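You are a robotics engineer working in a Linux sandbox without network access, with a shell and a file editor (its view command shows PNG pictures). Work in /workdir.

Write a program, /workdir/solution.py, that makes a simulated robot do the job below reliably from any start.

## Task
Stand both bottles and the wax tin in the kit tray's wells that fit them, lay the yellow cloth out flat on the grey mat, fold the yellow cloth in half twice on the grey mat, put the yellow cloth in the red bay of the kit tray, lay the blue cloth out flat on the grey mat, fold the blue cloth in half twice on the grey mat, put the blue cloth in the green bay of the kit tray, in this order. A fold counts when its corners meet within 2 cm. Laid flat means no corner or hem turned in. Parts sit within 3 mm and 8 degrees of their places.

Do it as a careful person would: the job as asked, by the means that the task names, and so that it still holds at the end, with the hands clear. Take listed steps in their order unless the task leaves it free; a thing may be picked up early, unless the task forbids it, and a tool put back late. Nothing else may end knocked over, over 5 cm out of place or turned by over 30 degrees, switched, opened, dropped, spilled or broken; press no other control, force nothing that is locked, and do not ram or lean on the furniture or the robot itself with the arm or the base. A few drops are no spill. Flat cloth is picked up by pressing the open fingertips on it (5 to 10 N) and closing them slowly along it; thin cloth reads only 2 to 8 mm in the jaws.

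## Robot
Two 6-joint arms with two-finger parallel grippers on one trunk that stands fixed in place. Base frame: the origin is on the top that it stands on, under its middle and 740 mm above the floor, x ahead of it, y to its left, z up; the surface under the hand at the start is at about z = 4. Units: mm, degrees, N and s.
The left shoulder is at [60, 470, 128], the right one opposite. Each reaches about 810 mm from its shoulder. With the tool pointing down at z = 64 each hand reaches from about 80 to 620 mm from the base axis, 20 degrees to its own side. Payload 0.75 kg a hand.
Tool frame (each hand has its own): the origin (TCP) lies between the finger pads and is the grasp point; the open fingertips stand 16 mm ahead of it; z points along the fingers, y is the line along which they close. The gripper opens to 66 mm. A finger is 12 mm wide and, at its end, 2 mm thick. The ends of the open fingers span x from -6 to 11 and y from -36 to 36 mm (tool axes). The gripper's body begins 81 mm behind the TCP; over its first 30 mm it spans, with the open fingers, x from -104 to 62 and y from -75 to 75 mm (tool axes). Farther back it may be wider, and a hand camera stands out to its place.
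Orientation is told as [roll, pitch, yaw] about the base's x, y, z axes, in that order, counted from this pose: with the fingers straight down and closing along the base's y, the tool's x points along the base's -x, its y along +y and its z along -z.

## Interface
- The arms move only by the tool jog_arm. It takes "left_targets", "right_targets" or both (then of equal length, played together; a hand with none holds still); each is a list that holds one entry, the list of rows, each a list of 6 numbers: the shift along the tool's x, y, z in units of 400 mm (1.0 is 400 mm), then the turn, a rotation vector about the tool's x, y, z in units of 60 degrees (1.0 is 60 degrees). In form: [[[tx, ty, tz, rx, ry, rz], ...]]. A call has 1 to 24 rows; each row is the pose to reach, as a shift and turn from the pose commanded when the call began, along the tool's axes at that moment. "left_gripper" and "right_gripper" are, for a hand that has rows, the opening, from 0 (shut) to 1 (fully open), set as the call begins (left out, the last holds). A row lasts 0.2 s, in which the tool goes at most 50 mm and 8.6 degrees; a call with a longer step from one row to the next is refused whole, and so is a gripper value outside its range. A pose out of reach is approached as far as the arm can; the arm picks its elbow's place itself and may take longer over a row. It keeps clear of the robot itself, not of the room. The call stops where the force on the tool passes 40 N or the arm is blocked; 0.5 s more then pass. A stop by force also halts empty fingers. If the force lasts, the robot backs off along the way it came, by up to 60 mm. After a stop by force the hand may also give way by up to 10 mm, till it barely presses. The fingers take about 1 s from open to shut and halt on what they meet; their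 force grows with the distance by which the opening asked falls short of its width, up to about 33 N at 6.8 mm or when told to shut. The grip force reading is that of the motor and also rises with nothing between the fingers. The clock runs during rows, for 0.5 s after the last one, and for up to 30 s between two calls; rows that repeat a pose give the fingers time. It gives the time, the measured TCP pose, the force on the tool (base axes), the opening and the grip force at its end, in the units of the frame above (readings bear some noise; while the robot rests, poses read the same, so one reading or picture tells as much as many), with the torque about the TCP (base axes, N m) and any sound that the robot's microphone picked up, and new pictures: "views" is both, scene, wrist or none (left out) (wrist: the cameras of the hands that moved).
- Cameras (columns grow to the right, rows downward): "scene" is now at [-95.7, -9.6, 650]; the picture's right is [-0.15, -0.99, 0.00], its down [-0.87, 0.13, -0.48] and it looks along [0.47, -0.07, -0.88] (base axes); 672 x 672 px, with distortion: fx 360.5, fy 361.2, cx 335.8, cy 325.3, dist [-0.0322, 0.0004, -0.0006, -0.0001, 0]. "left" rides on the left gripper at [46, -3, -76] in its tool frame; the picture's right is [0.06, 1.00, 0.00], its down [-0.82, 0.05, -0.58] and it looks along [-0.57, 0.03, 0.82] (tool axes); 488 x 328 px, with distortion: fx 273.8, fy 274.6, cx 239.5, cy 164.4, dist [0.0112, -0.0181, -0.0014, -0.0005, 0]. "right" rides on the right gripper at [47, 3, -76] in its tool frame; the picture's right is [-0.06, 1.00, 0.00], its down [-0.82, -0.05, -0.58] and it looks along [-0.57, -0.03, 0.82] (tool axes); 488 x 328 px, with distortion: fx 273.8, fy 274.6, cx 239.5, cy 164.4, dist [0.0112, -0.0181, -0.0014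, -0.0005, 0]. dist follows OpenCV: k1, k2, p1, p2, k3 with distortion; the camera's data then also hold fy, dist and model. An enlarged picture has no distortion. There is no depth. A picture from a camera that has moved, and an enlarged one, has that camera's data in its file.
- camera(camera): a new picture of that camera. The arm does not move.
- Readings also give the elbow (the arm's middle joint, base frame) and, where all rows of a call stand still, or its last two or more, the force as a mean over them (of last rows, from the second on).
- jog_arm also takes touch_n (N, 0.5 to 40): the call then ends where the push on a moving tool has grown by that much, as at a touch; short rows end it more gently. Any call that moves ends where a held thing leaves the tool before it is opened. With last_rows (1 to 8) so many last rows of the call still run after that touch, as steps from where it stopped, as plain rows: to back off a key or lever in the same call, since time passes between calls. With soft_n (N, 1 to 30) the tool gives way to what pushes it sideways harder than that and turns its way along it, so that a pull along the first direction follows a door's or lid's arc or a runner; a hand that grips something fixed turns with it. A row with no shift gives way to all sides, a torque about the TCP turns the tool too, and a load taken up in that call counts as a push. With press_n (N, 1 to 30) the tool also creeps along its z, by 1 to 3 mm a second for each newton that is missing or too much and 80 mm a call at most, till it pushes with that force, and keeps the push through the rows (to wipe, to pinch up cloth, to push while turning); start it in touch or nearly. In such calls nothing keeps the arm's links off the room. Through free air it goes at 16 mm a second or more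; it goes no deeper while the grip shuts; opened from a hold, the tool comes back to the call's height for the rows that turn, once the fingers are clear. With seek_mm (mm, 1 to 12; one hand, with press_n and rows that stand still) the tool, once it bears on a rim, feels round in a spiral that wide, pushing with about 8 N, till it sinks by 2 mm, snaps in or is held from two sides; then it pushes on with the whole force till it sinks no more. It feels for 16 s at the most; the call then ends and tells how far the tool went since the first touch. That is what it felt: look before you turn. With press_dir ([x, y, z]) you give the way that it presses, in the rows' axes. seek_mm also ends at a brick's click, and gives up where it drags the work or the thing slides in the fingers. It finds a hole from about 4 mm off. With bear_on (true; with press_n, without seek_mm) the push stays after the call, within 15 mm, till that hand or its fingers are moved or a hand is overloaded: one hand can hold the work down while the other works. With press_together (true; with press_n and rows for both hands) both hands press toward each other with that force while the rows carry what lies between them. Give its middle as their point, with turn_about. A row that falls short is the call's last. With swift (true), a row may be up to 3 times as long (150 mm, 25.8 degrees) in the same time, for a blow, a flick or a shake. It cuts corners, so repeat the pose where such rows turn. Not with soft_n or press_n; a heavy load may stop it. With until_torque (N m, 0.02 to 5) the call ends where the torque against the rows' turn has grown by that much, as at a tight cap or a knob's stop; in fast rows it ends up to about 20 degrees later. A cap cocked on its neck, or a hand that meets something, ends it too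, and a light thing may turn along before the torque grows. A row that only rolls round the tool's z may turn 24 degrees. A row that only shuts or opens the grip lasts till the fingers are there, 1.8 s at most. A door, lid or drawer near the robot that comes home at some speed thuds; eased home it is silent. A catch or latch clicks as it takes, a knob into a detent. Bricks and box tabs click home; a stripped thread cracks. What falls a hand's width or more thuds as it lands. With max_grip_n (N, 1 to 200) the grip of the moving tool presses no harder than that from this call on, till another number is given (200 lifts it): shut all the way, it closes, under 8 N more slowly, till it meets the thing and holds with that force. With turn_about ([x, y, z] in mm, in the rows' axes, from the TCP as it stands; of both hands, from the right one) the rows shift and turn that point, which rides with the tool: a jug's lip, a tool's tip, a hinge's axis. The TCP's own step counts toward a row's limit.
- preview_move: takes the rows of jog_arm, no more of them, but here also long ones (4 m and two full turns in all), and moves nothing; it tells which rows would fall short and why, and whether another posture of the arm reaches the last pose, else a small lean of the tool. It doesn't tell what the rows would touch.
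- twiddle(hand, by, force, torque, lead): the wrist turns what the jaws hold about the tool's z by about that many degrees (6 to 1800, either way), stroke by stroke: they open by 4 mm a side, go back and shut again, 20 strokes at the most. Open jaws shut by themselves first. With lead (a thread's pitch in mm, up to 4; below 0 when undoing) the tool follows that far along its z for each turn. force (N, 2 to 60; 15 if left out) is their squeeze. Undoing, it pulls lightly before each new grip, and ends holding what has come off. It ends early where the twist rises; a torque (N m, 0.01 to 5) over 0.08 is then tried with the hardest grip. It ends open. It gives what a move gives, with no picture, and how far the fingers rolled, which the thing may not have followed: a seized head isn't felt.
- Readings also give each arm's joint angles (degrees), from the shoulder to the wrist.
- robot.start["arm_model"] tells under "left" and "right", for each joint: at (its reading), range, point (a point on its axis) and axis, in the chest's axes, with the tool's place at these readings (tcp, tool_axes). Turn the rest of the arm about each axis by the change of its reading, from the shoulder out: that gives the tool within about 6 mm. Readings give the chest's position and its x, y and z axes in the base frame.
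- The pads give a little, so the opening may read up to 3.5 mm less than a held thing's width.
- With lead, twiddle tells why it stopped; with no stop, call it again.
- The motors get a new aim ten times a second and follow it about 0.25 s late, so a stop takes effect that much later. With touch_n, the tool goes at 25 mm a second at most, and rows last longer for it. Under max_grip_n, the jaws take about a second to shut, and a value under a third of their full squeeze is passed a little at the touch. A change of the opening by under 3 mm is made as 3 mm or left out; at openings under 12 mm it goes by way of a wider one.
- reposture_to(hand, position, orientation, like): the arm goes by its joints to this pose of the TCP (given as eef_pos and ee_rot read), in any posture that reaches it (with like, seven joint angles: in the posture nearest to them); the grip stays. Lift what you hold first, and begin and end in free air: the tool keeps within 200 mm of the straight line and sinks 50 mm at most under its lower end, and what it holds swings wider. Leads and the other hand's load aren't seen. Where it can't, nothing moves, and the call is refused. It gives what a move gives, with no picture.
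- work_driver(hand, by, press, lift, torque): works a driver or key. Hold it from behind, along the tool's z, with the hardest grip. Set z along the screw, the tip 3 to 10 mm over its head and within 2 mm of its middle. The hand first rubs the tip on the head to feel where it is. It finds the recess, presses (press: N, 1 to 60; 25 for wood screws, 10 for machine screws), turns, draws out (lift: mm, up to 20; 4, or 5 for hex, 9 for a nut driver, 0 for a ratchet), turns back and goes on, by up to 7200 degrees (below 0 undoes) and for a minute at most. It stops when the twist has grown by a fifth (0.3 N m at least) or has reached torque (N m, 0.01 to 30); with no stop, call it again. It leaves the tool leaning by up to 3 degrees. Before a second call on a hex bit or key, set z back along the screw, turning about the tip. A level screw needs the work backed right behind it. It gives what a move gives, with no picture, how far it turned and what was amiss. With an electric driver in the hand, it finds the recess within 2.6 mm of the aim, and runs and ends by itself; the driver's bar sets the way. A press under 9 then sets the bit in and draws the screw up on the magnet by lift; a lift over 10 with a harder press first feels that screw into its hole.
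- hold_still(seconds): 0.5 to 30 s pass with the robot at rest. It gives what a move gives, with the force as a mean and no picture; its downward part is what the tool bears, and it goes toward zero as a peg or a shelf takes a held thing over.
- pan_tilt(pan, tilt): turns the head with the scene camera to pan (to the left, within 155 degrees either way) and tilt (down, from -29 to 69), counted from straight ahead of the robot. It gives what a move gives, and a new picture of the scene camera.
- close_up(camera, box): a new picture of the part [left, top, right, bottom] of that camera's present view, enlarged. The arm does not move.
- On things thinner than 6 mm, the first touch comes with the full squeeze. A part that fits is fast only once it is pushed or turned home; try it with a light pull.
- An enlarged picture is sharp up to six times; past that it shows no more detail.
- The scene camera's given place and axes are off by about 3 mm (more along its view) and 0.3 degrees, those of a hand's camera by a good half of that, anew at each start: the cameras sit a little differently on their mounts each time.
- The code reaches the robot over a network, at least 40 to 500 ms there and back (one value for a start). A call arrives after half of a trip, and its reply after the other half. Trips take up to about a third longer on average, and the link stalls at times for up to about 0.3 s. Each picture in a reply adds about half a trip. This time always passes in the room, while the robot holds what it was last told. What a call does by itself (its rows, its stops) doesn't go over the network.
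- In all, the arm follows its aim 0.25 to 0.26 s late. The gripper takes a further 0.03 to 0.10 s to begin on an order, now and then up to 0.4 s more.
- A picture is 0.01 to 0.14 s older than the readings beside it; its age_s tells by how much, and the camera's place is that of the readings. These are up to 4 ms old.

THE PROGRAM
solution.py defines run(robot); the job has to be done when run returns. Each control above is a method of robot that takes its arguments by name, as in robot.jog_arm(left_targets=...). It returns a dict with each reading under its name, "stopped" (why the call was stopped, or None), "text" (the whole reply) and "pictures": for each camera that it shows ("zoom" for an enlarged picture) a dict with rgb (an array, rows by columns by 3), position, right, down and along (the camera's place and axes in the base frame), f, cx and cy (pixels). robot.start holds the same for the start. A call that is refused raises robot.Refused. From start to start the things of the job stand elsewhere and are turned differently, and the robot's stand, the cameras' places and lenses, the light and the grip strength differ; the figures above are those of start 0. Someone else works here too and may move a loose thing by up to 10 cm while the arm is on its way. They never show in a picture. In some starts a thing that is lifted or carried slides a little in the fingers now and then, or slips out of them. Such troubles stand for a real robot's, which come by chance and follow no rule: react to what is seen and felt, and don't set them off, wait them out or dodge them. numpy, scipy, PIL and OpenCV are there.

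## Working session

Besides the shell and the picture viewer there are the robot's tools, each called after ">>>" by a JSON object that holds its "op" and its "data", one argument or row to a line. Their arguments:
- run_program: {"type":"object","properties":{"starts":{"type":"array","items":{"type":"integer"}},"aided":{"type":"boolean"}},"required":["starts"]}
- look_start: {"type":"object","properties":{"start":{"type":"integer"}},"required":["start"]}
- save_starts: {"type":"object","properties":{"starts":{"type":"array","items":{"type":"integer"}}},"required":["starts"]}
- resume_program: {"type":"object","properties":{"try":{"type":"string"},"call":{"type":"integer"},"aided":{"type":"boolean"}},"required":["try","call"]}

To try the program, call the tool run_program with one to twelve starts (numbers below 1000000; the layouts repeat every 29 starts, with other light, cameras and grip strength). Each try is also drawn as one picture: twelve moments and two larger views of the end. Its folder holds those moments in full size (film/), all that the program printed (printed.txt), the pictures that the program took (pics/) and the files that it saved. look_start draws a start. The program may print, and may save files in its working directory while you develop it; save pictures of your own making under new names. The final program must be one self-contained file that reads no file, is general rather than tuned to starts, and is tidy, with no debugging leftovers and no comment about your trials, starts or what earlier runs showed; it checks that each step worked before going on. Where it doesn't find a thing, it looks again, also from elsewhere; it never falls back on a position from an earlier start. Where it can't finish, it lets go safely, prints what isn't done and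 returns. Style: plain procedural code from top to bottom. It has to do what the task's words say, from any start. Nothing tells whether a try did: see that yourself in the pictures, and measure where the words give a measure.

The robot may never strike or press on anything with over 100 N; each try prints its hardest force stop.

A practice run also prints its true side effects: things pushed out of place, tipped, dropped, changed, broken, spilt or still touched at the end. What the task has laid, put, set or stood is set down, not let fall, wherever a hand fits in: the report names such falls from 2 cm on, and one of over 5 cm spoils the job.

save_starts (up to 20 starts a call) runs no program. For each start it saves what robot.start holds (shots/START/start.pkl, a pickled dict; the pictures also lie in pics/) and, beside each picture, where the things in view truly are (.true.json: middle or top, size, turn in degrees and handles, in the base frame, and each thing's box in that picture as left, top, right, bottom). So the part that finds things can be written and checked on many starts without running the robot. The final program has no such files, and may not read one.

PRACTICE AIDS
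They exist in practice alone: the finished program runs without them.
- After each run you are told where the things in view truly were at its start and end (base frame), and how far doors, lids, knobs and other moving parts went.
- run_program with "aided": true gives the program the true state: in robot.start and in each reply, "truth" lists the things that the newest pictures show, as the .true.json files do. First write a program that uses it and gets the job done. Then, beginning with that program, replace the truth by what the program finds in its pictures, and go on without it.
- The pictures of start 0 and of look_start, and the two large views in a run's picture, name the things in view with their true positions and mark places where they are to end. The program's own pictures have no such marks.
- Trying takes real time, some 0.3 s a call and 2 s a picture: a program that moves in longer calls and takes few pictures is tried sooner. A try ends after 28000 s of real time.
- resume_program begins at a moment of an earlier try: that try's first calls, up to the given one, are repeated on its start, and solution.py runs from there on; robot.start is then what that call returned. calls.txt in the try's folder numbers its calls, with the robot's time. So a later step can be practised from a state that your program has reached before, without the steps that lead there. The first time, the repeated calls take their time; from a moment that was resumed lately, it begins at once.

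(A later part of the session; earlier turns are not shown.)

```bash
cd /workdir; cat src/p7_fold.py; cat src/p9_run.py
```

```text
# ---------------------------------------------------------------- folding and stowing a cloth

def span_along(shape, place, way):
    """How far the cloth reaches from place along way, backward and forward."""
    offset = shape["outline"] - place
    along = offset[np.abs(cross(way, offset)) < 6] @ way
    if not len(along):
        raise Setback("the cloth is not where it was")
    return np.array([np.median(along[along < along.min() + 10]), np.median(along[along > along.max() - 10])])


def edge_at(shape, place, inward):
    """Where the line through place along inward enters the cloth."""
    return place + inward * span_along(shape, place, inward)[0]


def fold_flat(shape):
    """Lift the flat cloth by its middle line, so that its halves hang together, and draw it down with the fold toward the robot."""
    near_left, near_right, far_right, far_left = shape["corners"]
    back = unit(near_left + near_right - far_left - far_right)
    middles = {"left": (near_left + far_left) / 2, "right": (near_right + far_right) / 2}
    inwards = {hand: unit(middles[other] - middles[hand]) for hand, other in zip(HANDS, HANDS[::-1])}
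    places = {hand: edge_at(shape, middles[hand], inwards[hand]) + 14 * inwards[hand] for hand in HANDS}
    grips = {hand: pinch_pose(hand, places[hand], heading(-inwards[hand])) for hand in HANDS}
    if any(p is None for p in grips.values()):
        raise Setback("out of reach")
    pleat, ahead = 36, np.array([1.0, 0.0])
    middle, half, turn = np.mean(list(places.values()), 0), distance(*places.values()) / 2, wrap(180 - heading(back))

    def held(centre, z, share=1.0, tilt=0.0):
        return holding_poses({hand: np.r_[centre + SIDE[hand] * half * toward(90 - (1 - share) * turn), MAT_TOP + z] for hand in HANDS},
                             {hand: p[3] + share * turn - SIDE[hand] * tilt / 2 for hand, p in grips.items()}, dict.fromkeys(HANDS, tilt * ahead))

    hang = (CLOTH_SIZE - pleat) / 2 - 1.5
    end = np.array([max(state["mat"][0] - 138, 225), max(state["mat"][1] - 26, -70)])
    start = end + (hang + 70) * ahead
    downs = held(end, 9, 1, 25)
    pinch(grips, dict.fromkeys(HANDS, pleat), dict.fromkeys(HANDS, back), 10, 0, (0,))
    carry(held(middle, 70, 0), pace=15)
    for hand in HANDS:
        resync(hand)
    carry(held(middle, hang + 45, 0), held(start + 8 * ahead, hang + 45), pace=15, rest=2)
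    for hand in HANDS:
        resync(hand)
    carry(held(start, hang + 16), held(end + (hang + 8) * ahead, hang - 16), held(end + 0.64 * hang * ahead, 0.6 * hang, 1, 8),
          held(end + 32 * ahead, 34, 1, 18), raised(downs, 12), pace=15)
    set_down(downs, dict.fromkeys(HANDS, ahead), 20)


def scooping_pose(edge, inward, depth):
    """The right hand's pose with one fingertip off the edge of a folded cloth and the other so far inside it."""
    p = pinch_pose("right", edge + inward * (depth - 8) / 2, heading(inward) + 90)
    if p is None:
        raise Setback("out of reach")
    return p


def scoop(p, inward, depth, rake):
    """Take all layers of an edge, with the hand raked so that its outer finger bears on the mat."""
    pinch({"right": shifted(p, np.r_[0, 0, 0, 0, rake * inward])}, {"right": depth + 8}, {"right": inward}, 10, 1, (0,))
    if not 1.85 <= gap("right") <= 7:
        raise Setback("the layers were not caught together")


def hold_down(place):
    """Press the left hand's closed fingers on the cloth, leaning clear of the right hand."""
    ways = [tip_pose(np.r_[place, MAT_TOP + 3], -12, lean * toward(-92)) for lean in (36, 39, 42)]
    p = max(ways, key=lambda p: min(clearance({"left": p, "right": state["aim"]["right"]}), 16))
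    if travel({"left": shifted(p, [0, 70, 70])}, {"left": 0}):
        raise Setback("the way was blocked")
    resync("left")
    move({"left": shifted(p, [0, 24, 36])})
    touch_down({"left": p}, (14,), 3)
    press(["left"], 3, force=9, bear_on=True)


def fold_again(shape, again):
    """Lay the left end of the folded cloth on its right end, hold the fold down and stroke the top hem flat."""
    near_left, near_right, far_right, far_left = shape["corners"]
    inset, depth, across = 53, 34 + 5 * again, unit(near_right - far_right)
    start, end = far_left + inset * unit(near_left - far_left), far_right + inset * across
    way = unit(end - start)
    start, end = edge_at(shape, start, way), edge_at(shape, end, -way)
    p = scooping_pose(start, way, depth)
    scoop(p, way, depth, 2.3 + again)
    held = start + depth * way
    goal = end - (depth + OPTION["short"]) * way + ((tip_of(where("right"))[:2] - held) @ across - OPTION["shift"]) * across

    def leaning(place, z, share=1.0):
        return {"right": holding_pose("right", np.r_[place, MAT_TOP + z], p[3], -28 * share * way, (1 - share * OPTION["fade"]) * p[4:])}

    down = leaning(goal, 11)
    carry(*[leaning(held + (1 - np.cos(np.pi * share)) / 2 * (goal - held), 6 + 0.44 * distance(held, goal) * np.sin(np.pi * share),
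                    np.clip(2 * share - 0.5, 0, 1)) for share in (0.12, 0.25, 0.37, 0.5, 0.63, 0.75)], raised(down, 22), pace=15)
    descend(down, (8, 0))
    hold_down((start + end) / 2 + 20 * way + (98 - inset) * across)
    stay(down, 3, {"right": 20})
    glide(down, {"right": (depth + 10) * way})
    rise(down, 32)
    stroke = {"right": holding_pose("right", np.r_[end - (inset - 16) * across - 50 * way, MAT_TOP + 6], p[3], -28 * way)}
    move(raised(stroke, 32), gaps={"right": 0})
    descend(stroke, (8, 0))
    glide(stroke, {"right": 46 * way - 2 * across})
    press(["right"], 4, force=3)
    rise(down, 14)
    resync("left")
    rise(HANDS, 70)


def stow(shape, felt, again):
    """Lift the folded cloth by all its hems beside the open corner, turn it round and draw it into its bay over the far rim."""
    near_left, near_right, far_right, far_left = shape["corners"]
    way, aside, depth = unit(near_left + near_right - far_left - far_right), 32, 46 + 4 * again
    line = shape["corners"].mean(0) + aside * unit(near_right + far_right - near_left - far_left)
    hem, tail = edge_at(shape, line, way), edge_at(shape, line, -way)
    p = scooping_pose(hem, way, depth)
    hang, ahead = distance(hem, tail) - depth, toward(state["tray"][2])
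    drop, turn = np.hypot(hang, CLOTH_SIZE / 4 + aside) - 13, (heading(ahead) - heading(way)) % 360
    middle = placed(np.add(BAYS[felt], [0, aside - 2]), state["tray"])
    rim, end = middle + (BAY_SIZE[0] / 2 + 4) * ahead, middle + (distance(hem, tail) / 2 - hang) * ahead

    def hanging(place, z, share=1.0, tilt=25):
        return {"right": holding_pose("right", np.r_[place, z], p[3] + share * turn, tilt * toward(heading(way) + share * turn))}

    down = hanging(end, TRAY_FLOOR + 12)
    legs = [[hanging(tail - (hang + 3) * toward(angle)[0] * way, MAT_TOP + 4 + hang * toward(angle)[1], 0, angle / 3.6) for angle in (18, 40, 60)]
            + [hanging(tail - 25 * way, drop + 50, 0)],
            [hanging(tail + share * (rim + 32 * ahead - tail), drop + 52, share) for share in (0.25, 0.5, 0.75, 1)],
            [hanging(rim + 26 * ahead, drop + 14), hanging(rim - 12 * ahead, drop), hanging(rim - 0.55 * hang * ahead, 0.65 * drop),
             hanging(end + 24 * ahead, 40), raised(down, 14)]]
    scoop(p, way, depth, 3.8 + again)
    for leg in legs:
        carry(*leg, pace=13)
        resync("right")
    set_down(down, {"right": ahead}, 32, 24)


def neat(shape, sides, leeway):
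    """Whether a folded cloth shows one clean rectangle with about these sides: no layer juts out or is turned back."""
    return bool(shape and np.abs(shape["sides"] - sides).max() < 14 * leeway and shape["ragged"] < 9 * leeway
                and shape["missing"].max() < 16 * leeway)


def see_folded(colour, folds, leeway):
    """The shape of a cloth that lies neatly on the mat with so many folds."""
    shape = cloth_on_table(colour, 1 + 2 * folds)
    if not neat(shape, np.tile([CLOTH_SIZE / folds, CLOTH_SIZE / 2], 2) + 1.5, leeway) or not on_mat(shape["corners"], -6 * leeway):
        raise Setback("the fold is not even")
    return shape


def lies_in_bay(colour, felt, leeway):
    shape = cloth_on_tray(colour, [felt])
    return neat(shape, CLOTH_SIZE / 2, leeway) and np.all(np.abs(in_tray(shape["outline"]) - BAYS[felt]) < np.array(BAY_SIZE) / 2 + 3)


def fold_and_stow(colour, felt, attempt):
    """Spread, fold and stow a cloth. A step that goes wrong is tried again as long as the cloth still lies as it did."""
    leeway = 1 + attempt / 12
    fold_flat(spread(colour, attempt > 0))
    for again in range(3):
        shape = see_folded(colour, 1, leeway)
        try:
            fold_again(shape, again)
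            break
        except Setback:
            let_go()
    for again in range(3):
        shape = see_folded(colour, 2, leeway)
        locate_tray()
        try:
            stow(shape, felt, again)
            break
        except Setback:
            let_go()
    if not lies_in_bay(colour, felt, leeway):
        raise Setback("the cloth does not lie neatly in its bay")


def put_cloth_away(colour, felt):
    """Go through the steps for one cloth, from the beginning again if its corners do not meet."""
    for attempt in range(8):
        try:
            return fold_and_stow(colour, felt, attempt)
        except (Setback, state["robot"].Refused):
            let_go()
    raise GiveUp(f"the {colour} cloth could not be folded and stowed neatly")


# ---------------------------------------------------------------- the job

CLOTHS = {"yellow": RED, "blue": GREEN}


def run(robot):
    wake(robot)
    undone = [f"standing the {name} in its well" for name in ITEMS] + [f"folding and stowing the {colour} cloth" for colour in CLOTHS]
    try:
        park(*HANDS)
        survey()
        for hand in ("right", "left"):
            calibrate_hand(hand)
        left_out = stand_items()
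        undone = [f"standing the {name} in its well" for name in left_out] + undone[len(ITEMS):]
        for colour, felt in CLOTHS.items():
            put_cloth_away(colour, felt)
            undone.remove(f"folding and stowing the {colour} cloth")
        undone += [f"keeping the {name} in its well" for name, off in off_wells().items() if off > 4 and name not in left_out]
        undone += [f"keeping the {colour} cloth neat in its bay" for colour, felt in CLOTHS.items() if not lies_in_bay(colour, felt, 1.7)]
    except (GiveUp, Setback, robot.Refused) as trouble:
        print("Stopped:", trouble)
        let_go()
        park(*HANDS)
    for step in undone:
        print("Not done:", step)
```

```bash
cd /workdir; cat src/p5_hold.py; cat dev/e26.py; cat dev/ge.py; cat dev/gs.py
```

```text
# ---------------------------------------------------------------- holding cloth

HAND_BOXES = np.array([[[-20, -36, -45], [15, 36, 16]], [[-35, -62, -81], [30, 62, -45]], [[25, -24, -81], [66, 24, -58]],
                       [[-45, -75, -135], [68, 75, -81]], [[-122, -28, -150], [-45, 28, -81]],
                       [[-50, -50, -240], [50, 50, -135]]], float)
HAND_POINTS = np.vstack([np.stack(np.meshgrid(*np.linspace(*box, 4).T), -1).reshape(-1, 3) for box in HAND_BOXES])


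def clearance(poses):
    """Room between the two grippers."""
    room = []
    for a, b in ((poses["left"], poses["right"]), (poses["right"], poses["left"])):
        points = ((HAND_POINTS @ axes_of(a).T + a[:3] - b[:3]) @ axes_of(b))[:, None]
        outside = np.maximum(np.maximum(HAND_BOXES[:, 0] - points, points - HAND_BOXES[:, 1]), 0)
        room.append(np.linalg.norm(outside, axis=2).min())
    return min(room)


def surface(place):
    """Height of the top under a place: the mat or the table."""
    mat = state["mat"]
    local = turn_z(-mat[2])[:2, :2] @ (np.asarray(place)[:2] - mat[:2])
    return MAT_TOP if np.abs(local).max() < MAT_SIZE / 2 else 0.0


def tip_pose(point, yaw, lean=(0.0, 0.0)):
    """The pose whose fingertips are at point."""
    p = pose(point, point[2], yaw, lean)
    return shifted(p, -TIP * axes_of(p)[:, 2])


def tip_of(p):
    return p[:3] + TIP * axes_of(p)[:, 2]


def holding_pose(hand, point, yaw, tilt=(0.0, 0.0), least=(0.0, 0.0)):
    """Fingertips at point and leaning by least and by what the reach leaves of tilt, or away from the shoulder."""
    out = outward(hand, point)
    ways = [(lean, share) for lean in range(0, 76, 3) for share in (1, 0.85, 0.7, 0.5, 0.25, 0)[:6 if np.any(tilt) else 1]]
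    for lean, share in sorted(ways, key=lambda way: way[0] - 30 * way[1]):
        p = tip_pose(point, np.clip(yaw, out - 150, out + 150), lean * toward(out) + share * np.array(tilt) + least)
        if reachable(hand, p, 14) and (HAND_POINTS[64:] @ axes_of(p)[2]).min() + p[2] > 14:
            return p
    raise Setback("out of reach")


def holding_poses(points, yaws, tilts=None, least=0):
    """Poses for both hands, leaning apart by least, or as far as they need."""
    middle = np.mean(list(points.values()), 0)
    for apart in range(least, 45, 4):
        poses = {hand: holding_pose(hand, point, yaws[hand], tilts[hand] if tilts else (0, 0), apart * unit((middle - point)[:2]))
                 for hand, point in points.items()}
        if clearance(poses) > 16:
            return poses
    raise Setback("no room for both hands")


def pinch_pose(hand, place, yaw, least=0):
    """Both fingertips level on the top at place, or None if that is out of reach."""
    out = outward(hand, place)
    yaw = out + wrap(yaw - out)
    way = toward(yaw) * np.sign(toward(yaw) @ toward(out))
    for lean in range(least, 41, 4):
        slant = np.sin(np.radians(lean))
        p = tip_pose(np.r_[place[:2] + 12 * slant * way, surface(place) + 6 * slant], yaw, lean * way)
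        if reachable(hand, p, 14) and reachable(hand, shifted(p, [0, 0, 70]), 4):
            return p
    return None


def press(hands, rows, gaps=None, force=5, **options):
    stay(hands, rows, gaps, press_n=force, **options)


def descend(poses, heights, **options):
    """Come down over the poses by way of these heights, making up for the joints' lag on each leg."""
    for height in heights:
        for hand in poses:
            resync(hand)
        move({hand: shifted(p, [0, 0, height]) for hand, p in poses.items()}, pace=max(8, height * 1.5), **(options if height == heights[-1] else {}))


def jaw_line(p, inward):
    """The level direction along which the jaws close, counted the way that inward points."""
    line = unit(axes_of(p)[:2, 1])
    return line * np.sign(line @ inward)


def holds(hands):
    return all(gap(hand) > 0.55 for hand in hands)


def touch_down(poses, heights, force):
    """Come down on the poses until the fingertips press with that force. An arm is the stiffer the nearer its hand is."""
    descend(poses, heights)
    for hand in poses:
        resync(hand)
    move({hand: shifted(p, [0, 0, -distance(p, state["arm"][hand]["shoulder"]) ** 2 / 55000]) for hand, p in poses.items()}, pace=7)
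    for rows in (3, 2):
        press(poses, rows, force=force)


def braced(hand, p):
    """The pose from which a hand yields to p as it presses: it slips and tips away from its shoulder."""
    back = -0.45 * (distance(p, state["arm"][hand]["shoulder"]) / 520) ** 5 * toward(outward(hand, p))
    return shifted(p, np.r_[3.5 * back, 0, 0, back])


def wait_for_jaws(hands):
    """Wait until the closing fingers have come to rest."""
    for _ in range(5):
        before = [gap(hand) for hand in hands]
        stay(hands, 1, dict.fromkeys(hands, 0))
        if np.abs(np.subtract(before, [gap(hand) for hand in hands])).max() < 0.35:
            return


def pinch(poses, widths, inwards, force=7, sweep=1.0, bites=(0, 4, 10)):
    """Press the open fingertips on the cloth; the inner one pins it while the outer one sweeps its edge up.

    With no sweep both fingers close on a pleat. A hand that ends empty tries again, wider by the next of the bites.
    """
    inwards = {hand: jaw_line(p, inwards[hand]) for hand, p in poses.items()}
    tilts, empty = dict.fromkeys(poses, 1.2 * sweep), list(poses)
    if travel(raised(poses, 70), widths):
        raise Setback("the way was blocked")
    for again, more in enumerate(bites):
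        more = min(more, FULL_GAP - max(widths.values()))
        wider = {hand: widths[hand] + more for hand in empty}
        if again:
            rise(empty, 14)
            stay(empty, 2, wider)
        touch_down({hand: shifted(braced(hand, poses[hand]), np.r_[sweep * more / 2 * inwards[hand], 0, 0, tilts[hand] * inwards[hand]])
                    for hand in empty}, (32, 14), force)
        before = {hand: where(hand) for hand in empty}
        follow({hand: [shifted(before[hand], np.r_[sweep * (wider[hand] / 2 + 3) * inwards[hand], -2] * share) for share in (0.7, 1, 1)]
                for hand in empty}, dict.fromkeys(empty, 0), press_n=force)
        wait_for_jaws(empty)
        empty = [hand for hand in empty if not holds([hand])]
        if not empty:
            return
        for hand in empty:
            tilts[hand] += (1.2 if again else 2) * np.sign((where(hand) - before[hand])[:2] @ inwards[hand])
    raise Setback("the cloth was not caught")


def carry(*steps, **options):
    """Move the hands that hold cloth through steps, each of which holds a pose for each hand."""
    stopped = move({hand: [step[hand] for step in steps] for hand in steps[0]}, **options)
    if stopped or not all(gap(hand) > 0.15 for hand in steps[0]):
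        raise Setback(stopped or "the cloth slipped out")


def raised(poses, by):
    return {hand: shifted(p, [0, 0, by]) for hand, p in poses.items()}


def rise(hands, by=80, gaps=None):
    move({hand: shifted(state["aim"][hand], [0, 0, by]) for hand in hands}, pace=20, gaps=gaps)


def let_go():
    """Lower what the hands still hold, open them and draw them up."""
    for hand in HANDS:
        resync(hand)
    for hand in HANDS:
        point, p = tip_of(where(hand)), where(hand)
        if holds([hand]) and gap(hand) < 14 and point[2] > 45:
            move({hand: shifted(p, [0, 0, 40 - point[2]])}, pace=25)
    stay(HANDS, 3, dict.fromkeys(HANDS, 30))
    move({hand: at_height(state["aim"][hand], max(state["aim"][hand][2], 140)) for hand in HANDS}, pace=25)


def glide(poses, by):
    """Shift the hands from the poses at a steady height. A soft joint that turns back lets the hand sag at first."""
    for share, sag in ((1 / 3, 5.5), (2 / 3, 2), (1, 0)):
        for hand in poses:
            resync(hand)
        move({hand: shifted(p, np.r_[share * by[hand], sag * np.clip(0.2 - unit(by[hand]) @ toward(outward(hand, p)), 0, 1)])
              for hand, p in poses.items()}, pace=8)


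def set_down(poses, inwards, stroke, width=13):
    """Bring the held edges down to their poses, open the jaws to width and slide them off outwards."""
    descend(poses, (8, 0))
    stay(poses, 2, dict.fromkeys(poses, width))
    glide(poses, {hand: -(stroke + 8) * jaw_line(p, inwards[hand]) for hand, p in poses.items()})
    rise(poses, 30)
    rise(poses, 50, dict.fromkeys(poses, 44))


def flat_pinch(hand, place, line):
    """The handiest pose with both fingertips on the top at place and the jaws along line."""
    ways = [p for p in (pinch_pose(hand, place, heading(line) + turn) for turn in (90, -90)) if p is not None]
    if not ways:
        raise Setback("out of reach")
    return min(ways, key=lambda p: abs(p[3] - outward(hand, place)))


def iron(tip, hand, start):
    """Stroke a corner flat from so far inside it and press its crease, while the other hand holds the cloth down."""
    other, inward = HANDS[hand == "left"], tip["inward"]
    stroking, holding = flat_pinch(hand, tip["place"] + start * inward, inward), flat_pinch(other, tip["place"] + 280 * inward, inward)
    if travel(raised({hand: stroking, other: holding}, 45), {hand: 16, other: 0}):
        raise Setback("the way was blocked")
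    touch_down({other: holding}, (20,), 3)
    press([other], 3, force=12, bear_on=True)
    stroking = raised({hand: stroking}, 5.5)
    descend(stroking, (20, 7, 0))
    glide(stroking, {hand: -(start - 13) * inward})
    press([hand], 4, force=8)
    resync(other)
    rise(HANDS, 70)


def slide(shape, by):
    """Press a closed fingertip of each hand on the flat cloth and draw it along."""
    ahead = shape["corners"].mean(0) + [85 * by[0] / np.abs(by).sum(), 0]
    places = {hand: ahead + [0, 100 * SIDE[hand]] for hand in HANDS}
    poses = {hand: flat_pinch(hand, places[hand], [0, 1]) for hand in HANDS}
    travel(raised(poses, 60), dict.fromkeys(poses, 0))
    touch_down(poses, (20,), 3)
    move({hand: shifted(state["aim"][hand], by + 4 * unit(by)) for hand in poses}, pace=8, press_n=3)
    rise(poses, 60)


def pull_taut():
    """Draw the hands apart until the cloth between them is taut. Returns how far apart the fingertips then are."""
    for hand in ("left", "right", "left"):
        before = where(hand)
        apart = axes_of(state["aim"][hand]).T @ [0, SIDE[hand], 0]
        stay([hand], 14, press_n=2, press_dir=apart.round(4).tolist())
        if distance(before, where(hand)) < 25:
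            break
    return distance(*[tip_of(where(hand)) for hand in HANDS])
LIMIT=1400
OPTION={}
def own(colour): return np.array(truth(colour+' cloth')['own_corners'])+state['shift']
def feats(shape): return 'none' if not shape else 'area %.2f %s %s rag %.0f'%(shape['area']/CLOTH_SIZE**2,shape['sides'].round(),shape['missing'].round(),shape['ragged'])
def note(tag,colour):
    if not truth(colour+' cloth'): return
    c=own(colour)[state['order']]; d=lambda i,j,n=3:round(float(np.linalg.norm((c[i]-c[j])[:n])))
    far=[max(d(i,j,n) for i in range(4) for j in range(i)) for n in (2,3)]
    print('   OWN',tag,c.round().astype(int).tolist(),'t=%d'%state['reply']['time'],{'flat':'','one':[d(0,3,2),d(1,2,2)]}.get(tag,far))
def wrapped(f):
    g=globals()[f.__name__[1:]]; globals()[f.__name__[1:]]=lambda *a,**k:f(g,*a,**k)
@wrapped
def _survey(g):
    g(); t=truth('grey mat')
    if t: state['shift']=np.r_[state['mat'][:2]-t['top'][:2],0]
@wrapped
def _find_cloth(g,colour):
    if state['reply']['time']>LIMIT: raise GiveUp('time')
    shape=g(colour); t=truth(colour+' cloth')
    print('   SEEN',colour,feats(shape),'|',t and (t['lies_open'],t['top_z'],own(colour)[:,2].round().tolist())); return shape
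@wrapped
def _spread(g,colour,doubled):
    state['colour']=colour; state['n']=state.get('n',0)+1; OPTION.update(options(state['k'],state['n']))
    print('   CASE',state['k'],colour,' '.join(f'{a}={b}'.replace(' ','') for a,b in OPTION.items()))
    shape=g(colour,doubled)
    if truth(colour+' cloth'):
        c=own(colour); state['order']=[int(np.argmin([distance(p,q) for p in c])) for q in shape['corners']]; note('flat',colour)
    return shape
@wrapped
def _fold_flat(g,*a): print('   FOLD1'); g(*a)
@wrapped
def _fold_again(g,*a): print('   FOLD2'); g(*a)
@wrapped
def _stow(g,*a): print('   STOW'); g(*a)
@wrapped
def _pinch(g,poses,*a):
    try: g(poses,*a)
    finally: print('   PINCH',[(h[0],gap(h)) for h in poses])
@wrapped
def _neat(g,shape,sides,leeway):
    ok=g(shape,sides,leeway); tag='bay' if np.ndim(sides)==0 else 'one' if max(sides)>200 else 'two'
    if leeway!=1.7: note(tag,state['colour'])
    print('   NEAT',tag,ok,feats(shape)); return ok
@wrapped
def _let_go(g):
    print('   SETBACK',_sys.exc_info()[1]); g()
@wrapped
def _off_wells(g):
    off=g(); print('   OFF',{k:round(float(v),1) for k,v in off.items()},'t=%d'%state['reply']['time']); return off
@wrapped
def _run(g,robot):
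    state_k=which(robot); w=globals()['wake']
    def wake2(r): w(r); state['k']=state_k
    globals()['wake']=wake2; g(robot)
def which(robot):
    key=[round(v,1) for v in robot.start['left_eef_pos']]
    return KEYS.index(key) if key in KEYS else int(abs(key[1])*10)%97
def options(k,n):
    fade=(k+n)%2
    return {'fade':fade,'short':10,'shift':(7,11)[fade]}
def peek(tag,corner,yaw,slant):
    ways=[p for p in (gazing('right',np.r_[corner,10],yaw+dy,slant+ds,far) for far in (190,215) for ds in (0,-8,-16) for dy in (0,-15,15)) if reachable('right',p,15) and tip_of(p)[2]>45]
    if not ways: print('   NOPEEK'); return
    travel({'right':at_height(ways[0],max(ways[0][2],110))},{'right':FULL_GAP}); resync('right'); move({'right':ways[0]},rest=1,views='wrist')
    cam=wrist_camera('right'); px=project(cam,np.r_[corner,10]); x,y=np.clip(px-[90,70],0,[487-180,327-121]).astype(int)
    state['robot'].close_up(camera='right',box=[int(x),int(y),int(x)+180,int(y)+121]); print('   PEEK',tag); park('right')
def tamp(shape,kind):
    tip=corner_tips(shape)[0]; inward=tip['inward']
    p=shifted(flat_pinch('right',tip['place']+(20 if kind==0 else 55)*inward,inward),[0,0,TRAY_FLOOR+(4 if kind==0 else 9)])
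    travel(raised({'right':p},60),{'right':12}); descend({'right':p},(20,7,0))
    if kind: glide({'right':p},{'right':-38*inward})
    press(['right'],5,force=8); rise(['right'],70)
@wrapped
def _see_folded(g,colour,folds,leeway):
    shape=g(colour,folds,leeway)
    if folds==2 and state.get('peeked')!=state['n']: state['peeked']=state['n']; peek('two',shape['corners'][2],135,38)
    return shape
@wrapped
def _lies_in_bay(g,colour,felt,leeway):
    ok=g(colour,felt,leeway)
    if ok and leeway!=1.7:
        shape=cloth_on_tray(colour,[felt]); peek('bay',shape['corners'][0],-45,30)
        kind=(state['k']//2+state['n'])%2; print('   TAMP',kind); tamp(shape,kind); shape=cloth_on_tray(colour,[felt]); note('tamped',colour); print('   AFTER',feats(shape))
    return ok
import sys; sys.path.insert(0,'/workdir/dev')
from tips import *
D=pickle.load(open('/tmp/gs.pkl','rb'))
def far(c,n=2): return np.linalg.norm(c[:,None,:n]-c[:,:n],axis=2).max()
K=3.0
def rect(o,z=12):
    tip=corner_tips(o['shape'])[o['j']]; a=heading(tip['inward'])
    g=grid((-25,-25),(65,65),z,1/K); g[...,:2]=placed(g[...,:2],np.r_[tip['place'],a-45])
    px=project(o['cam'],g); im=sample(o['cam']['rgb'].astype(np.float32),px)
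    eye=o['cam']['position']; q=eye+(o['c']-eye)*((z-eye[2])/(o['c'][:,2]-eye[2]))[:,None]
    q=((q[:,:2]-tip['place'])@turn_z(a-45)[:2,:2]+25)*K
    mask=sample(cloth_mask(o['cam'],o['colour'],square_of(np.r_[tip['place']+30*tip['inward'],a-45],(130,130),z)).astype(np.uint8),px,cv2.INTER_NEAREST)>0
    return im,mask,q
def edges(im):
    g=np.log(im.max(2)+12)
    def grad(s):
        b=cv2.GaussianBlur(g,(0,0),s); return cv2.Sobel(b,-1,1,0)/8,cv2.Sobel(b,-1,0,1)/8
    f,c=grad(1.0),grad(3.5); x,y=f[0]-c[0],f[1]-c[1]
    xx,xy,yy=[cv2.GaussianBlur(v,(0,0),1.6) for v in (x*x,x*y,y*y)]
    return np.sqrt(np.hypot(xx-yy,2*xy))
if __name__=='__main__':
    sel=[o for o in D if o['kind']==sys.argv[1] and o['tag']==sys.argv[2] and o['Z']==bool(int(sys.argv[3])) and far(o['c'])<45]; ims=[]
    for o in sel[int(sys.argv[4]):int(sys.argv[5])]:
        im,mask,q=rect(o); e=edges(im); a=np.clip(im*200/np.median(im.max(2)[mask]),0,255).astype(np.uint8); b=np.repeat(np.clip(e*6000,0,255).astype(np.uint8)[...,None],3,2)
        for k,p in enumerate(q): cv2.circle(b,tuple(p[::-1].astype(int)),3,[(0,200,0),(0,100,255),(255,0,255),(255,0,0)][k],-1)
        ims.append(label(np.hstack([a,b]),f"{o['id']} {far(o['c']):.0f}/{far(o['c'],3):.0f}"))
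    print(len(sel)); show(ims,3,scale=0.9)
# dataset for the corner gauge: camera, true corners (bottom to top), rough open corner and inward direction
import sys,re; sys.path.insert(0,'/workdir/dev')
from tips import *
out=[]
for n in sys.argv[1:]:
  for r in sorted(runs(n),key=lambda s:int(s.split('start')[-1])):
    L=log(r); lines=open(r+'/log.txt').read().split('\n'); z=None; k=0; Z=int(n)>=33; one=None; last=None
    for l in lines:
        if l.startswith('#') and 'zoom:' in l: z=int(l.split()[0][1:])
        l=l.strip()
        if l.startswith('CASE'): k+=1; Z=int(n)>=33 or 'hems=1' in l
        name=f"{int(n)}.{r.split('start')[-1]}.{k}"
        if l.startswith('OWN') and l.split()[1] in('one','two','bay','tamped'):
            tag=l.split()[1].replace('tamped','bay'); cam,st=cam_of(L[z]); state.update(st); col=st['colour']
            c=np.array(eval(re.search(r'\[\[.*\]\]',l).group(0)),float)[[1,2,3,0] if Z else [2,1,0,3]]
            if tag=='bay': region=square_of(np.r_[placed(BAYS[RED if col=='yellow' else GREEN],state['tray']),state['tray'][2]],np.array(BAY_SIZE)+50,TRAY_TOP); sh=cloth_shape(cam,col,TRAY_FLOOR+6,region)
            else: sh=cloth_shape(cam,col,MAT_TOP+(5 if tag=='two' else 3),free_table())
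            if not sh: continue
            sh=squared_up(sh)
            if tag=='one': one=sh; continue
            j=int(np.linalg.norm(sh['corners']-np.median(c[:,:2],0),axis=1).argmin())
            last={'id':name,'tag':tag,'Z':Z,'kind':'scene','cam':cam,'c':c,'shape':sh,'j':j,'one':one,'colour':col}; out.append(last)
        if l.startswith('PEEK'):
            st=pickle.loads(L[z]['state']); state.update(st); state['reply']=L[z-1]
            out.append(dict(last,kind='wrist',cam=view_camera(hand_view('right',pic(L[z])))))
pickle.dump(out,open('/tmp/gs.pkl','wb'))
import collections; print(collections.Counter((o['tag'],o['kind'],o['Z'],o['j']) for o in out))
```

```bash
cd /workdir; cat src/p4_cloth.py; cat src/p6_spread.py
```

```text
# ---------------------------------------------------------------- seeing cloth

CLOTH_SIZE = 253.0


def region_mask(camera, corners):
    """The pixels that show the inside of a polygon."""
    border = np.vstack([np.linspace(a, b, 12) for a, b in zip(corners, np.roll(corners, -1, 0))])
    mask = np.zeros(camera["rgb"].shape[:2], np.uint8)
    return cv2.fillPoly(mask, [project(camera, border).round().astype(np.int32)], 1) > 0


def free_table():
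    """The table to the left of the tray."""
    near, far = placed([[-TRAY_SIZE[0] / 2, TRAY_SIZE[1] / 2 + 4], [TRAY_SIZE[0] / 2, TRAY_SIZE[1] / 2 + 4]], state["tray"])
    return np.insert([[10, near[1]], near, far, [745, far[1]], [745, 560], [10, 560]], 2, 0, 1)


def cloth_mask(camera, colour, region):
    _, hue, saturation, value = balanced(camera)
    if colour == "yellow":
        mask = (hue > 34) & (hue < 85) & (saturation > 0.24) & (value > 0.15)
    else:
        mask = (hue > 195) & (hue < 240) & (saturation > 0.22) & (value > 0.12)
    return biggest(opened(mask & region_mask(camera, region), 3))


def cloth_shape(camera, colour, z, region):
    """The cloth's outline at height z (anticlockwise, a point each mm), its area and its tips; None if unseen."""
    mask = cloth_mask(camera, colour, region)
    if mask.sum() < 300:
        return None
    contour = max(cv2.findContours(mask.astype(np.uint8), cv2.RETR_EXTERNAL, cv2.CHAIN_APPROX_NONE)[0], key=len)
    ring = on_plane(camera, gaussian_filter1d(contour[:, 0].astype(float), 1.2, axis=0, mode="wrap"), z)[:, :2]
    area = cv2.contourArea(ring.astype(np.float32), True)
    ring = ring[::1 if area > 0 else -1]
    ring = np.vstack([ring, ring[:1]])
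    walked = np.r_[0, np.cumsum(np.linalg.norm(np.diff(ring, axis=0), axis=1))]
    outline = np.stack([np.interp(np.arange(walked[-1]), walked, ring[:, k]) for k in (0, 1)], 1)
    light = cv2.GaussianBlur(camera["rgb"].astype(np.float32).mean(2), (0, 0), 1.5)
    shape = {"outline": outline, "area": abs(area), "middle": on_plane(camera, np.argwhere(mask)[::7, ::-1], z).mean(0)[:2]}
    shape["tips"] = find_tips(outline, lambda points: sample(light, project(camera, np.insert(points, 2, z, -1))))
    return shape


def fit_line(points):
    """A point on the best line through the points, its way from the first to the last, and the scatter."""
    middle = points.mean(0)
    _, spread, axes = np.linalg.svd(points - middle, full_matrices=False)
    return middle, axes[0] * np.sign(axes[0] @ (points[-1] - points[0])), spread[1] / np.sqrt(len(points))


def cross(a, b):
    return a[..., 0] * b[..., 1] - a[..., 1] * b[..., 0]


def crossing(first, second):
    return first[0] + first[1] * cross(second[0] - first[0], second[1]) / (cross(first[1], second[1]) + 1e-9)


def find_tips(outline, light_at):
    """The pointed places of an outline. Each is rated by how much it looks like a corner of one flat layer."""
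    ahead, behind = np.roll(outline, -16, 0) - outline, np.roll(outline, 16, 0) - outline
    angles = np.degrees(np.arctan2(cross(ahead, behind), (ahead * behind).sum(1))) % 360
    tips = []
    for index in np.flatnonzero((angles == minimum_filter1d(angles, 25, mode="wrap")) & (angles < 140)):
        sides = [fit_line(outline.take(index + way * np.arange(5, 28), 0, mode="wrap")) for way in (1, -1)]
        place, angle = outline[index], (heading(sides[1][1]) - heading(sides[0][1])) % 360
        blunt = distance(crossing(*sides), place)
        spokes = toward(heading(sides[0][1]) + angle * np.linspace(0.18, 0.82, 9)).T
        light = light_at(place + np.arange(9, 34, 2)[:, None, None] * spokes)
        uneven = np.std(light) / np.mean(light)
        flaws = [(angle - 90) / 16, max(blunt - 1.2, 0) / 1.6, (sides[0][2] + sides[1][2]) / 1.2, uneven / 0.05]
        tips.append({"place": place, "index": index, "angle": angle, "sides": [side[1] for side in sides], "flaws": flaws,
                     "inward": toward(heading(sides[0][1]) + angle / 2), "clean": 1 / (1 + np.sum(np.square(flaws)) / 2)})
    return tips


def quadrilateral(outline):
    """The corners (near left, near right, far right, far left) where the outline's four main sides cross."""
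    corners = cv2.boxPoints(cv2.minAreaRect(outline.astype(np.float32))).astype(float)
    corners = corners[np.argsort([(heading(corner - corners.mean(0)) - 90) % 360 for corner in corners])]
    for band in (30, 12, 5):
        lines = []
        for a, b in zip(corners, np.roll(corners, -1, 0)):
            along, off = (outline - a) @ unit(b - a) / distance(a, b), cross(unit(b - a), outline - a)
            near = np.flatnonzero((np.abs(along - 0.5) < 0.38) & (np.abs(off) < band))
            lines.append(fit_line(outline[near[np.argsort(along[near])]]) if len(near) > 20 else (a, unit(b - a)))
        corners = np.array([crossing(lines[k - 1], lines[k]) for k in range(4)])
    return corners


def squared_up(shape):
    """Add to a shape its quadrilateral, the sides' lengths, and how far the outline strays from corners and sides."""
    corners, outline = quadrilateral(shape["outline"]), shape["outline"]
    ends = list(zip(corners, np.roll(corners, -1, 0)))
    off = np.min([cross(unit(b - a), outline - a) for a, b in ends], 0)
    from_corners = np.linalg.norm(outline[:, None] - corners, axis=2)
    return dict(shape, corners=corners, sides=np.array([distance(a, b) for a, b in ends]), missing=from_corners.min(0),
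                ragged=np.abs(off[from_corners.min(1) > 25]).max(initial=0))


def cloth_on_table(colour, lift=1.5):
    """The shape of a cloth that lies on the table, from an enlarged picture; or None."""
    park(*HANDS)
    rough = cloth_shape(scene_picture(), colour, MAT_TOP, free_table())
    if not rough:
        return None
    camera = scene_zoom(np.insert(rough["outline"], 2, MAT_TOP, 1))
    shape = cloth_shape(camera, colour, surface(rough["middle"]) + lift, free_table())
    return squared_up(shape) if shape and shape["area"] > 0.1 * CLOTH_SIZE ** 2 else None


def cloth_on_tray(colour, felts):
    """The shape of a cloth that lies in or over these bays; or None."""
    park(*HANDS)
    locate_tray()
    middles = np.array([BAYS[felt] for felt in felts])
    spot = np.r_[placed(middles.mean(0), state["tray"]), state["tray"][2]]
    region = square_of(spot, np.ptp(middles, axis=0) + BAY_SIZE + 50, TRAY_TOP)
    shape = cloth_shape(scene_zoom(region), colour, TRAY_FLOOR + 6, region)
    return squared_up(shape) if shape and shape["area"] > 0.07 * CLOTH_SIZE ** 2 else None


def find_cloth(colour):
    """The shape of a cloth wherever it lies. If it is not seen at once, the head looks round."""
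    shape = cloth_on_table(colour) or cloth_on_tray(colour, BAYS)
    for head in ((30, 48), (10, 66), (-35, 48)):
        if not shape:
            aim_head(*head)
            shape = cloth_on_table(colour)
            aim_head(*state["head"])
            shape = shape or cloth_on_tray(colour, BAYS)
    if not shape:
        raise GiveUp(f"the {colour} cloth was not found")
    return shape


# ---------------------------------------------------------------- spreading a cloth

def bite_of(tip):
    """How far inside and outside a tip the two fingers come down."""
    return tip.get("bite") or (34.0, 9.0)


def corner_pinches(hand, tip):
    """The ways in which a hand can pinch a tip of the cloth, as (cost, pose), best first."""
    bite = bite_of(tip)
    place = tip["place"] + tip["inward"] * (bite[0] - bite[1]) / 2
    ways = []
    for skew in (0, 25, -25, 50, -50):
        for yaw in heading(tip["inward"]) + skew + np.array([90, -90]):
            for least in (0, 8, 16, 24):
                p = pinch_pose(hand, place, yaw, least)
                if p is not None and off_tray(place + np.outer([-1, 1], toward(yaw + 90)) * sum(bite) / 2).min() > 14:
                    ways.append((abs(skew) / 25 + np.linalg.norm(p[4:]) / 30 + abs(p[3] - outward(hand, place)) / 200, p))
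    return sorted(ways, key=lambda way: way[0])


def landing_yaw(hand, p, inward, turn, way):
    """The yaw that lays a corner, pinched at p, with its other face up, once the cloth is turned and faces way along x."""
    facing_way = turn + wrap(heading([way, 0]) - heading(jaw_line(p, inward)) - turn)
    return p[3] + facing_way + 45 * way * SIDE[hand]


def pair_pinch(tips, middle):
    """The cost, the poses at which the hands pinch their tips together, and the yaws at which they lay them; or None."""
    across = tips["left"]["place"] - tips["right"]["place"]
    turn, way = wrap(90 - heading(across)), np.sign(cross(middle - tips["right"]["place"], across))
    ways = {hand: [] for hand in HANDS}
    for hand in HANDS:
        for cost, p in corner_pinches(hand, tips[hand]):
            yaw = landing_yaw(hand, p, tips[hand]["inward"], turn, way)
            twist = abs(yaw - outward(hand, state["mat"][:2] + [0, 110 * SIDE[hand]]))
            if twist < 135:
                ways[hand].append((cost + twist / 400, p, yaw))
    for left, right in sorted(((a, b) for a in ways["left"] for b in ways["right"]), key=lambda pair: pair[0][0] ** 2 + pair[1][0] ** 2)[:300]:
        poses = {"left": left[1], "right": right[1]}
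        closed = {hand: shifted(p, 18 * jaw_line(p, tips[hand]["inward"])) for hand, p in poses.items()}
        if clearance(closed) > 10 and clearance(poses) > 10:
            return {"cost": left[0] + right[0], "tips": tips, "turn": turn, "way": way,
                    "poses": poses, "yaws": {"left": left[2], "right": right[2]}}
    return None


def pair_merit(a, b, round_trip):
    """How likely two tips are neighbouring corners: clean ones, with one straight hem between them."""
    walk = abs(wrap(a["index"] - b["index"], round_trip))
    return (np.hypot(a["clean"], 0.2) * np.hypot(b["clean"], 0.2) * (distance(a["place"], b["place"]) / walk) ** 3
            * np.interp(walk / CLOTH_SIZE, [0.5, 0.95, 1.04, 1.12], [0.2, 1, 1, 0.03]))


def stretched(plan, middle, z, span, share=1.0):
    """The hands' poses with the cloth between them, when they have made that share of the turn which lines it up."""
    half = span / 2 * toward(90 - (1 - share) * plan["turn"])
    return holding_poses({hand: np.r_[middle + SIDE[hand] * half, z] for hand in HANDS},
                         {hand: p[3] + share * (plan["yaws"][hand] - p[3]) for hand, p in plan["poses"].items()})


def lifting_steps(plan):
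    """The steps from a pinch of two tips to where the cloth hangs free over the mat."""
    ends = [tip["place"] + bite_of(tip)[0] * jaw_line(plan["poses"][hand], tip["inward"]) for hand, tip in plan["tips"].items()]
    between, over = np.mean(ends, 0), np.array([np.clip(state["mat"][0], 300, 360), state["mat"][1]])
    return [stretched(plan, between + share * (over - between), z, distance(*ends) - 12, share)
            for share, z in ((0, 90), (0.25, 190), (0.5, CLOTH_SIZE + 10), (0.75, CLOTH_SIZE + 30), (1, CLOTH_SIZE + 30))]


def best_pair(shape, tips):
    """The best way to take two tips together, with its merit; or None."""
    pairs = [(pair_merit(a, b, len(shape["outline"])), a, b) for a in tips for b in tips
             if a["place"][1] - b["place"][1] > -0.25 * distance(a["place"], b["place"]) and distance(a["place"], b["place"]) > 100]
    best = None
    for merit, a, b in sorted(pairs, key=lambda pair: -pair[0])[:10]:
        if best and best["merit"] > merit:
            break
        plan = pair_pinch({"left": a, "right": b}, shape["middle"])
        if plan and (not best or merit / (1 + plan["cost"] / 4) > best["merit"]):
            try:
                best = dict(plan, merit=merit / (1 + plan["cost"] / 4), lift=lifting_steps(plan))
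            except Setback:
                continue
    return best


def corner_tips(shape):
    """The corners of a shape's quadrilateral as tips."""
    corners, tips = shape["corners"], []
    for k, corner in enumerate(corners):
        sides = [unit(corners[k - 3] - corner), unit(corners[k - 1] - corner)]
        tips.append({"place": corner, "sides": sides, "inward": unit(sum(sides)), "clean": 1 / (1 + (shape["missing"][k] / 20) ** 2),
                     "index": np.linalg.norm(shape["outline"] - corner, axis=1).argmin()})
    return tips


def trail(hand, p, inward, stroke):
    """Lift the cloth that a hand has pinched at p so that it falls open, and draw it out across the mat. Returns where the hand let go."""
    mat = state["mat"]
    tail, head = (np.array([215, -110]), np.array([370, 190])) if hand == "left" else (np.array([220, 170]), mat[:2] + [70, -120])
    yaw = outward(hand, head) + wrap(p[3] + heading(head - tail) - heading(jaw_line(p, inward)) - outward(hand, head))
    yaw = np.clip(yaw, outward(hand, head) - 130, outward(hand, head) + 130)
    long = 1.36 * CLOTH_SIZE
    carry({hand: shifted(p, [0, 0, 60])}, {hand: holding_pose(hand, [*(0.8 * p[:2] + 0.2 * tail), long], (p[3] + yaw) / 2)},
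          {hand: holding_pose(hand, [*tail, long + 20], yaw)}, pace=30, rest=3)
    tilt = 25 * unit(tail - head)
    carry(*[{hand: holding_pose(hand, [*(tail + share * (head - tail)), z], yaw, share * tilt)}
            for share, z in ((0.2, long - 70), (0.75, 70), (1, 30))], pace=25)
    set_down({hand: holding_pose(hand, [*head, surface(head) + 8], yaw, tilt)}, {hand: unit(tail - head)}, stroke)
    return head + 20 * unit(head - tail)


def best_single(tips):
    """The hand, the tip and the pose for taking one of the tips."""
    options = [(tip["clean"] / (1 + cost / 4), hand, tip, p) for tip in tips for hand in HANDS for cost, p in corner_pinches(hand, tip)[:1]]
    if not options:
        raise Setback("out of reach")
    return max(options, key=lambda option: option[0])[1:]


def draw_out(shape):
    """Trail the cloth by its best tip."""
    hand, tip, p = best_single(shape["tips"])
    pinch({hand: p}, {hand: sum(bite_of(tip))}, {hand: tip["inward"]})
    return [(trail(hand, p, tip["inward"], bite_of(tip)[0]), tip["clean"])]


def shake_out(tips):
    """Trail a doubled cloth by a pleat of its top layer, so that the layers part."""
    hand, tip, p = best_single([dict(tip, bite=(72.0, -28.0)) for tip in tips])
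    pinch({hand: p}, {hand: sum(bite_of(tip))}, {hand: tip["inward"]}, 4, 0)
    trail(hand, p, tip["inward"], 20)


def take_off_tray(shape):
    """Take a cloth off the tray by a pleat of its top layer, and trail it across the mat."""
    local, room = in_tray(shape["middle"]) + [-18, 18], np.array(BAY_SIZE) / 2 - 34
    bay = min(BAYS.values(), key=lambda bay: distance(bay, local))
    line = toward(state["tray"][2] - 45)
    p = shifted(flat_pinch("right", placed(np.clip(local, bay - room, bay + room), state["tray"]), line), [0, 0, TRAY_FLOOR + 4])
    pinch({"right": p}, {"right": 44}, {"right": line}, 4, 0)
    trail("right", p, line, 20)


def lay_middle():
    """The place on the mat at which both hands reach a flat cloth best."""
    mat = state["mat"]
    return mat[:2] + np.clip([370, -25] - mat[:2], -12, 12)


def stretch_and_lay(plan):
    """Lift the cloth by two tips, stretch it between the hands and draw it down on the mat, over the mat's edge."""
    pinch(plan["poses"], {hand: sum(bite_of(tip)) for hand, tip in plan["tips"].items()}, {hand: tip["inward"] for hand, tip in plan["tips"].items()})
    carry(*plan["lift"], pace=30)
    taut = pull_taut() - 4
    span, middle, way = min(taut, CLOTH_SIZE - 20), lay_middle(), plan["way"]
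    inset = np.clip((CLOTH_SIZE - span) / 2, 15, 30)
    start = np.array([max(state["mat"][0] - way * (MAT_SIZE / 2 + 55), 135 if span > 170 else 220), middle[1]])
    end = middle + [way * (CLOTH_SIZE / 2 - inset - 10), 0]
    carry(stretched(plan, start - [way * 15, 0], CLOTH_SIZE + 30, span), pace=25, rest=3)
    places = {hand: end + [0, SIDE[hand] * span / 2] for hand in HANDS}
    inwards = {hand: unit([-way, -SIDE[hand]]) for hand in HANDS}
    downs = holding_poses({hand: np.r_[places[hand], MAT_TOP + 8] for hand in HANDS}, plan["yaws"],
                          {hand: 25 * inwards[hand] for hand in HANDS})
    carry(*[stretched(plan, start + [way * far, 0], CLOTH_SIZE - drop, span) for far, drop in ((0, 10), (50, 45), (110, 95))],
          stretched(plan, end - [way * 70, 0], 65, span), raised(downs, 16), pace=20)
    set_down(downs, inwards, 1.4 * inset)
    return [(places[hand] - 25 * inwards[hand], plan["tips"][hand]["clean"] * (1 if CLOTH_SIZE - 80 < taut < CLOTH_SIZE - 20 else 0.4)) for hand in HANDS]


def on_mat(points, margin=0.0):
    mat = state["mat"]
    return np.abs((np.asarray(points) - mat[:2]) @ turn_z(mat[2])[:2, :2]).max() < MAT_SIZE / 2 - margin


def nearly_flat(shape):
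    return np.abs(shape["sides"] / CLOTH_SIZE - 1).max() < 0.08 and shape["area"] > 0.88 * CLOTH_SIZE ** 2


def lies_flat(shape):
    """An upturned near corner seems to fall shorter than a far one, as the camera sees it aslant."""
    return np.abs(shape["sides"] / CLOTH_SIZE - 1).max() < 0.04 and shape["ragged"] < 11 and np.all(shape["missing"] < [14, 17, 10, 10])


def rough_corners(shape, before, pinched):
    """Which corners to iron: at first those that were pinched or fall short, later those that ironing still improves."""
    if not before:
        return [k for k, corner in enumerate(shape["corners"])
                if shape["missing"][k] > 7 or any(distance(corner, place) < 45 for place, _ in pinched)]
    gain = before[-1] - shape["missing"]
    return [k for k in range(4) if len(before) < 3 and shape["missing"][k] > 8 and (len(before) == 1 or gain[k] > 2)]


def spread(colour, doubled):
    """Lay a cloth out flat on the mat. Returns its shape."""
    pinched, ironed, slid, best, stalled = [], [], 0, 0.0, 0
    for turn in range(36):
        shape = find_cloth(colour)
        share = shape["area"] / CLOTH_SIZE ** 2
        stalled = stalled + 1 if share < min(0.68, best + 0.05) else 0
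        best = max(best, share)
        try:
            if nearly_flat(shape) and abs(heading(shape["corners"][0] - shape["corners"][1]) - 90) < 14 and slid < 3:
                middle, rough = shape["corners"].mean(0), rough_corners(shape, ironed, pinched)
                if not on_mat(shape["corners"], 2) or distance(middle, lay_middle()) > 32:
                    slid += 1
                    slide(shape, (lay_middle() + state["mat"][:2]) / 2 - middle)
                    continue
                if rough:
                    ironed.append(shape["missing"])
                    for k in rough:
                        iron(corner_tips(shape)[k], "left" if k in (0, 3) else "right", np.clip(2 * shape["missing"][k] + 30, 55, 90))
                    continue
                if lies_flat(shape):
                    return shape
            for tip in shape["tips"]:
                tip["clean"] = max([tip["clean"]] + [0.6 * clean for place, clean in pinched if distance(place, tip["place"]) < 30])
            pinched, ironed, slid = [], [], 0
            if off_tray(shape["middle"]) < 0:
                take_off_tray(shape)
            elif stalled > 1 or doubled and turn == 0 and share < 0.6:
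                best, stalled = 0.0, 0
                shake_out(shape["tips"] if turn else corner_tips(shape)[2:3])
            else:
                pair = best_pair(shape, shape["tips"])
                pinched = stretch_and_lay(pair) if pair and pair["merit"] > (0.04 if turn else 0.1) else draw_out(shape)
        except (Setback, state["robot"].Refused):
            let_go()
    raise GiveUp(f"the {colour} cloth would not lie flat")
```

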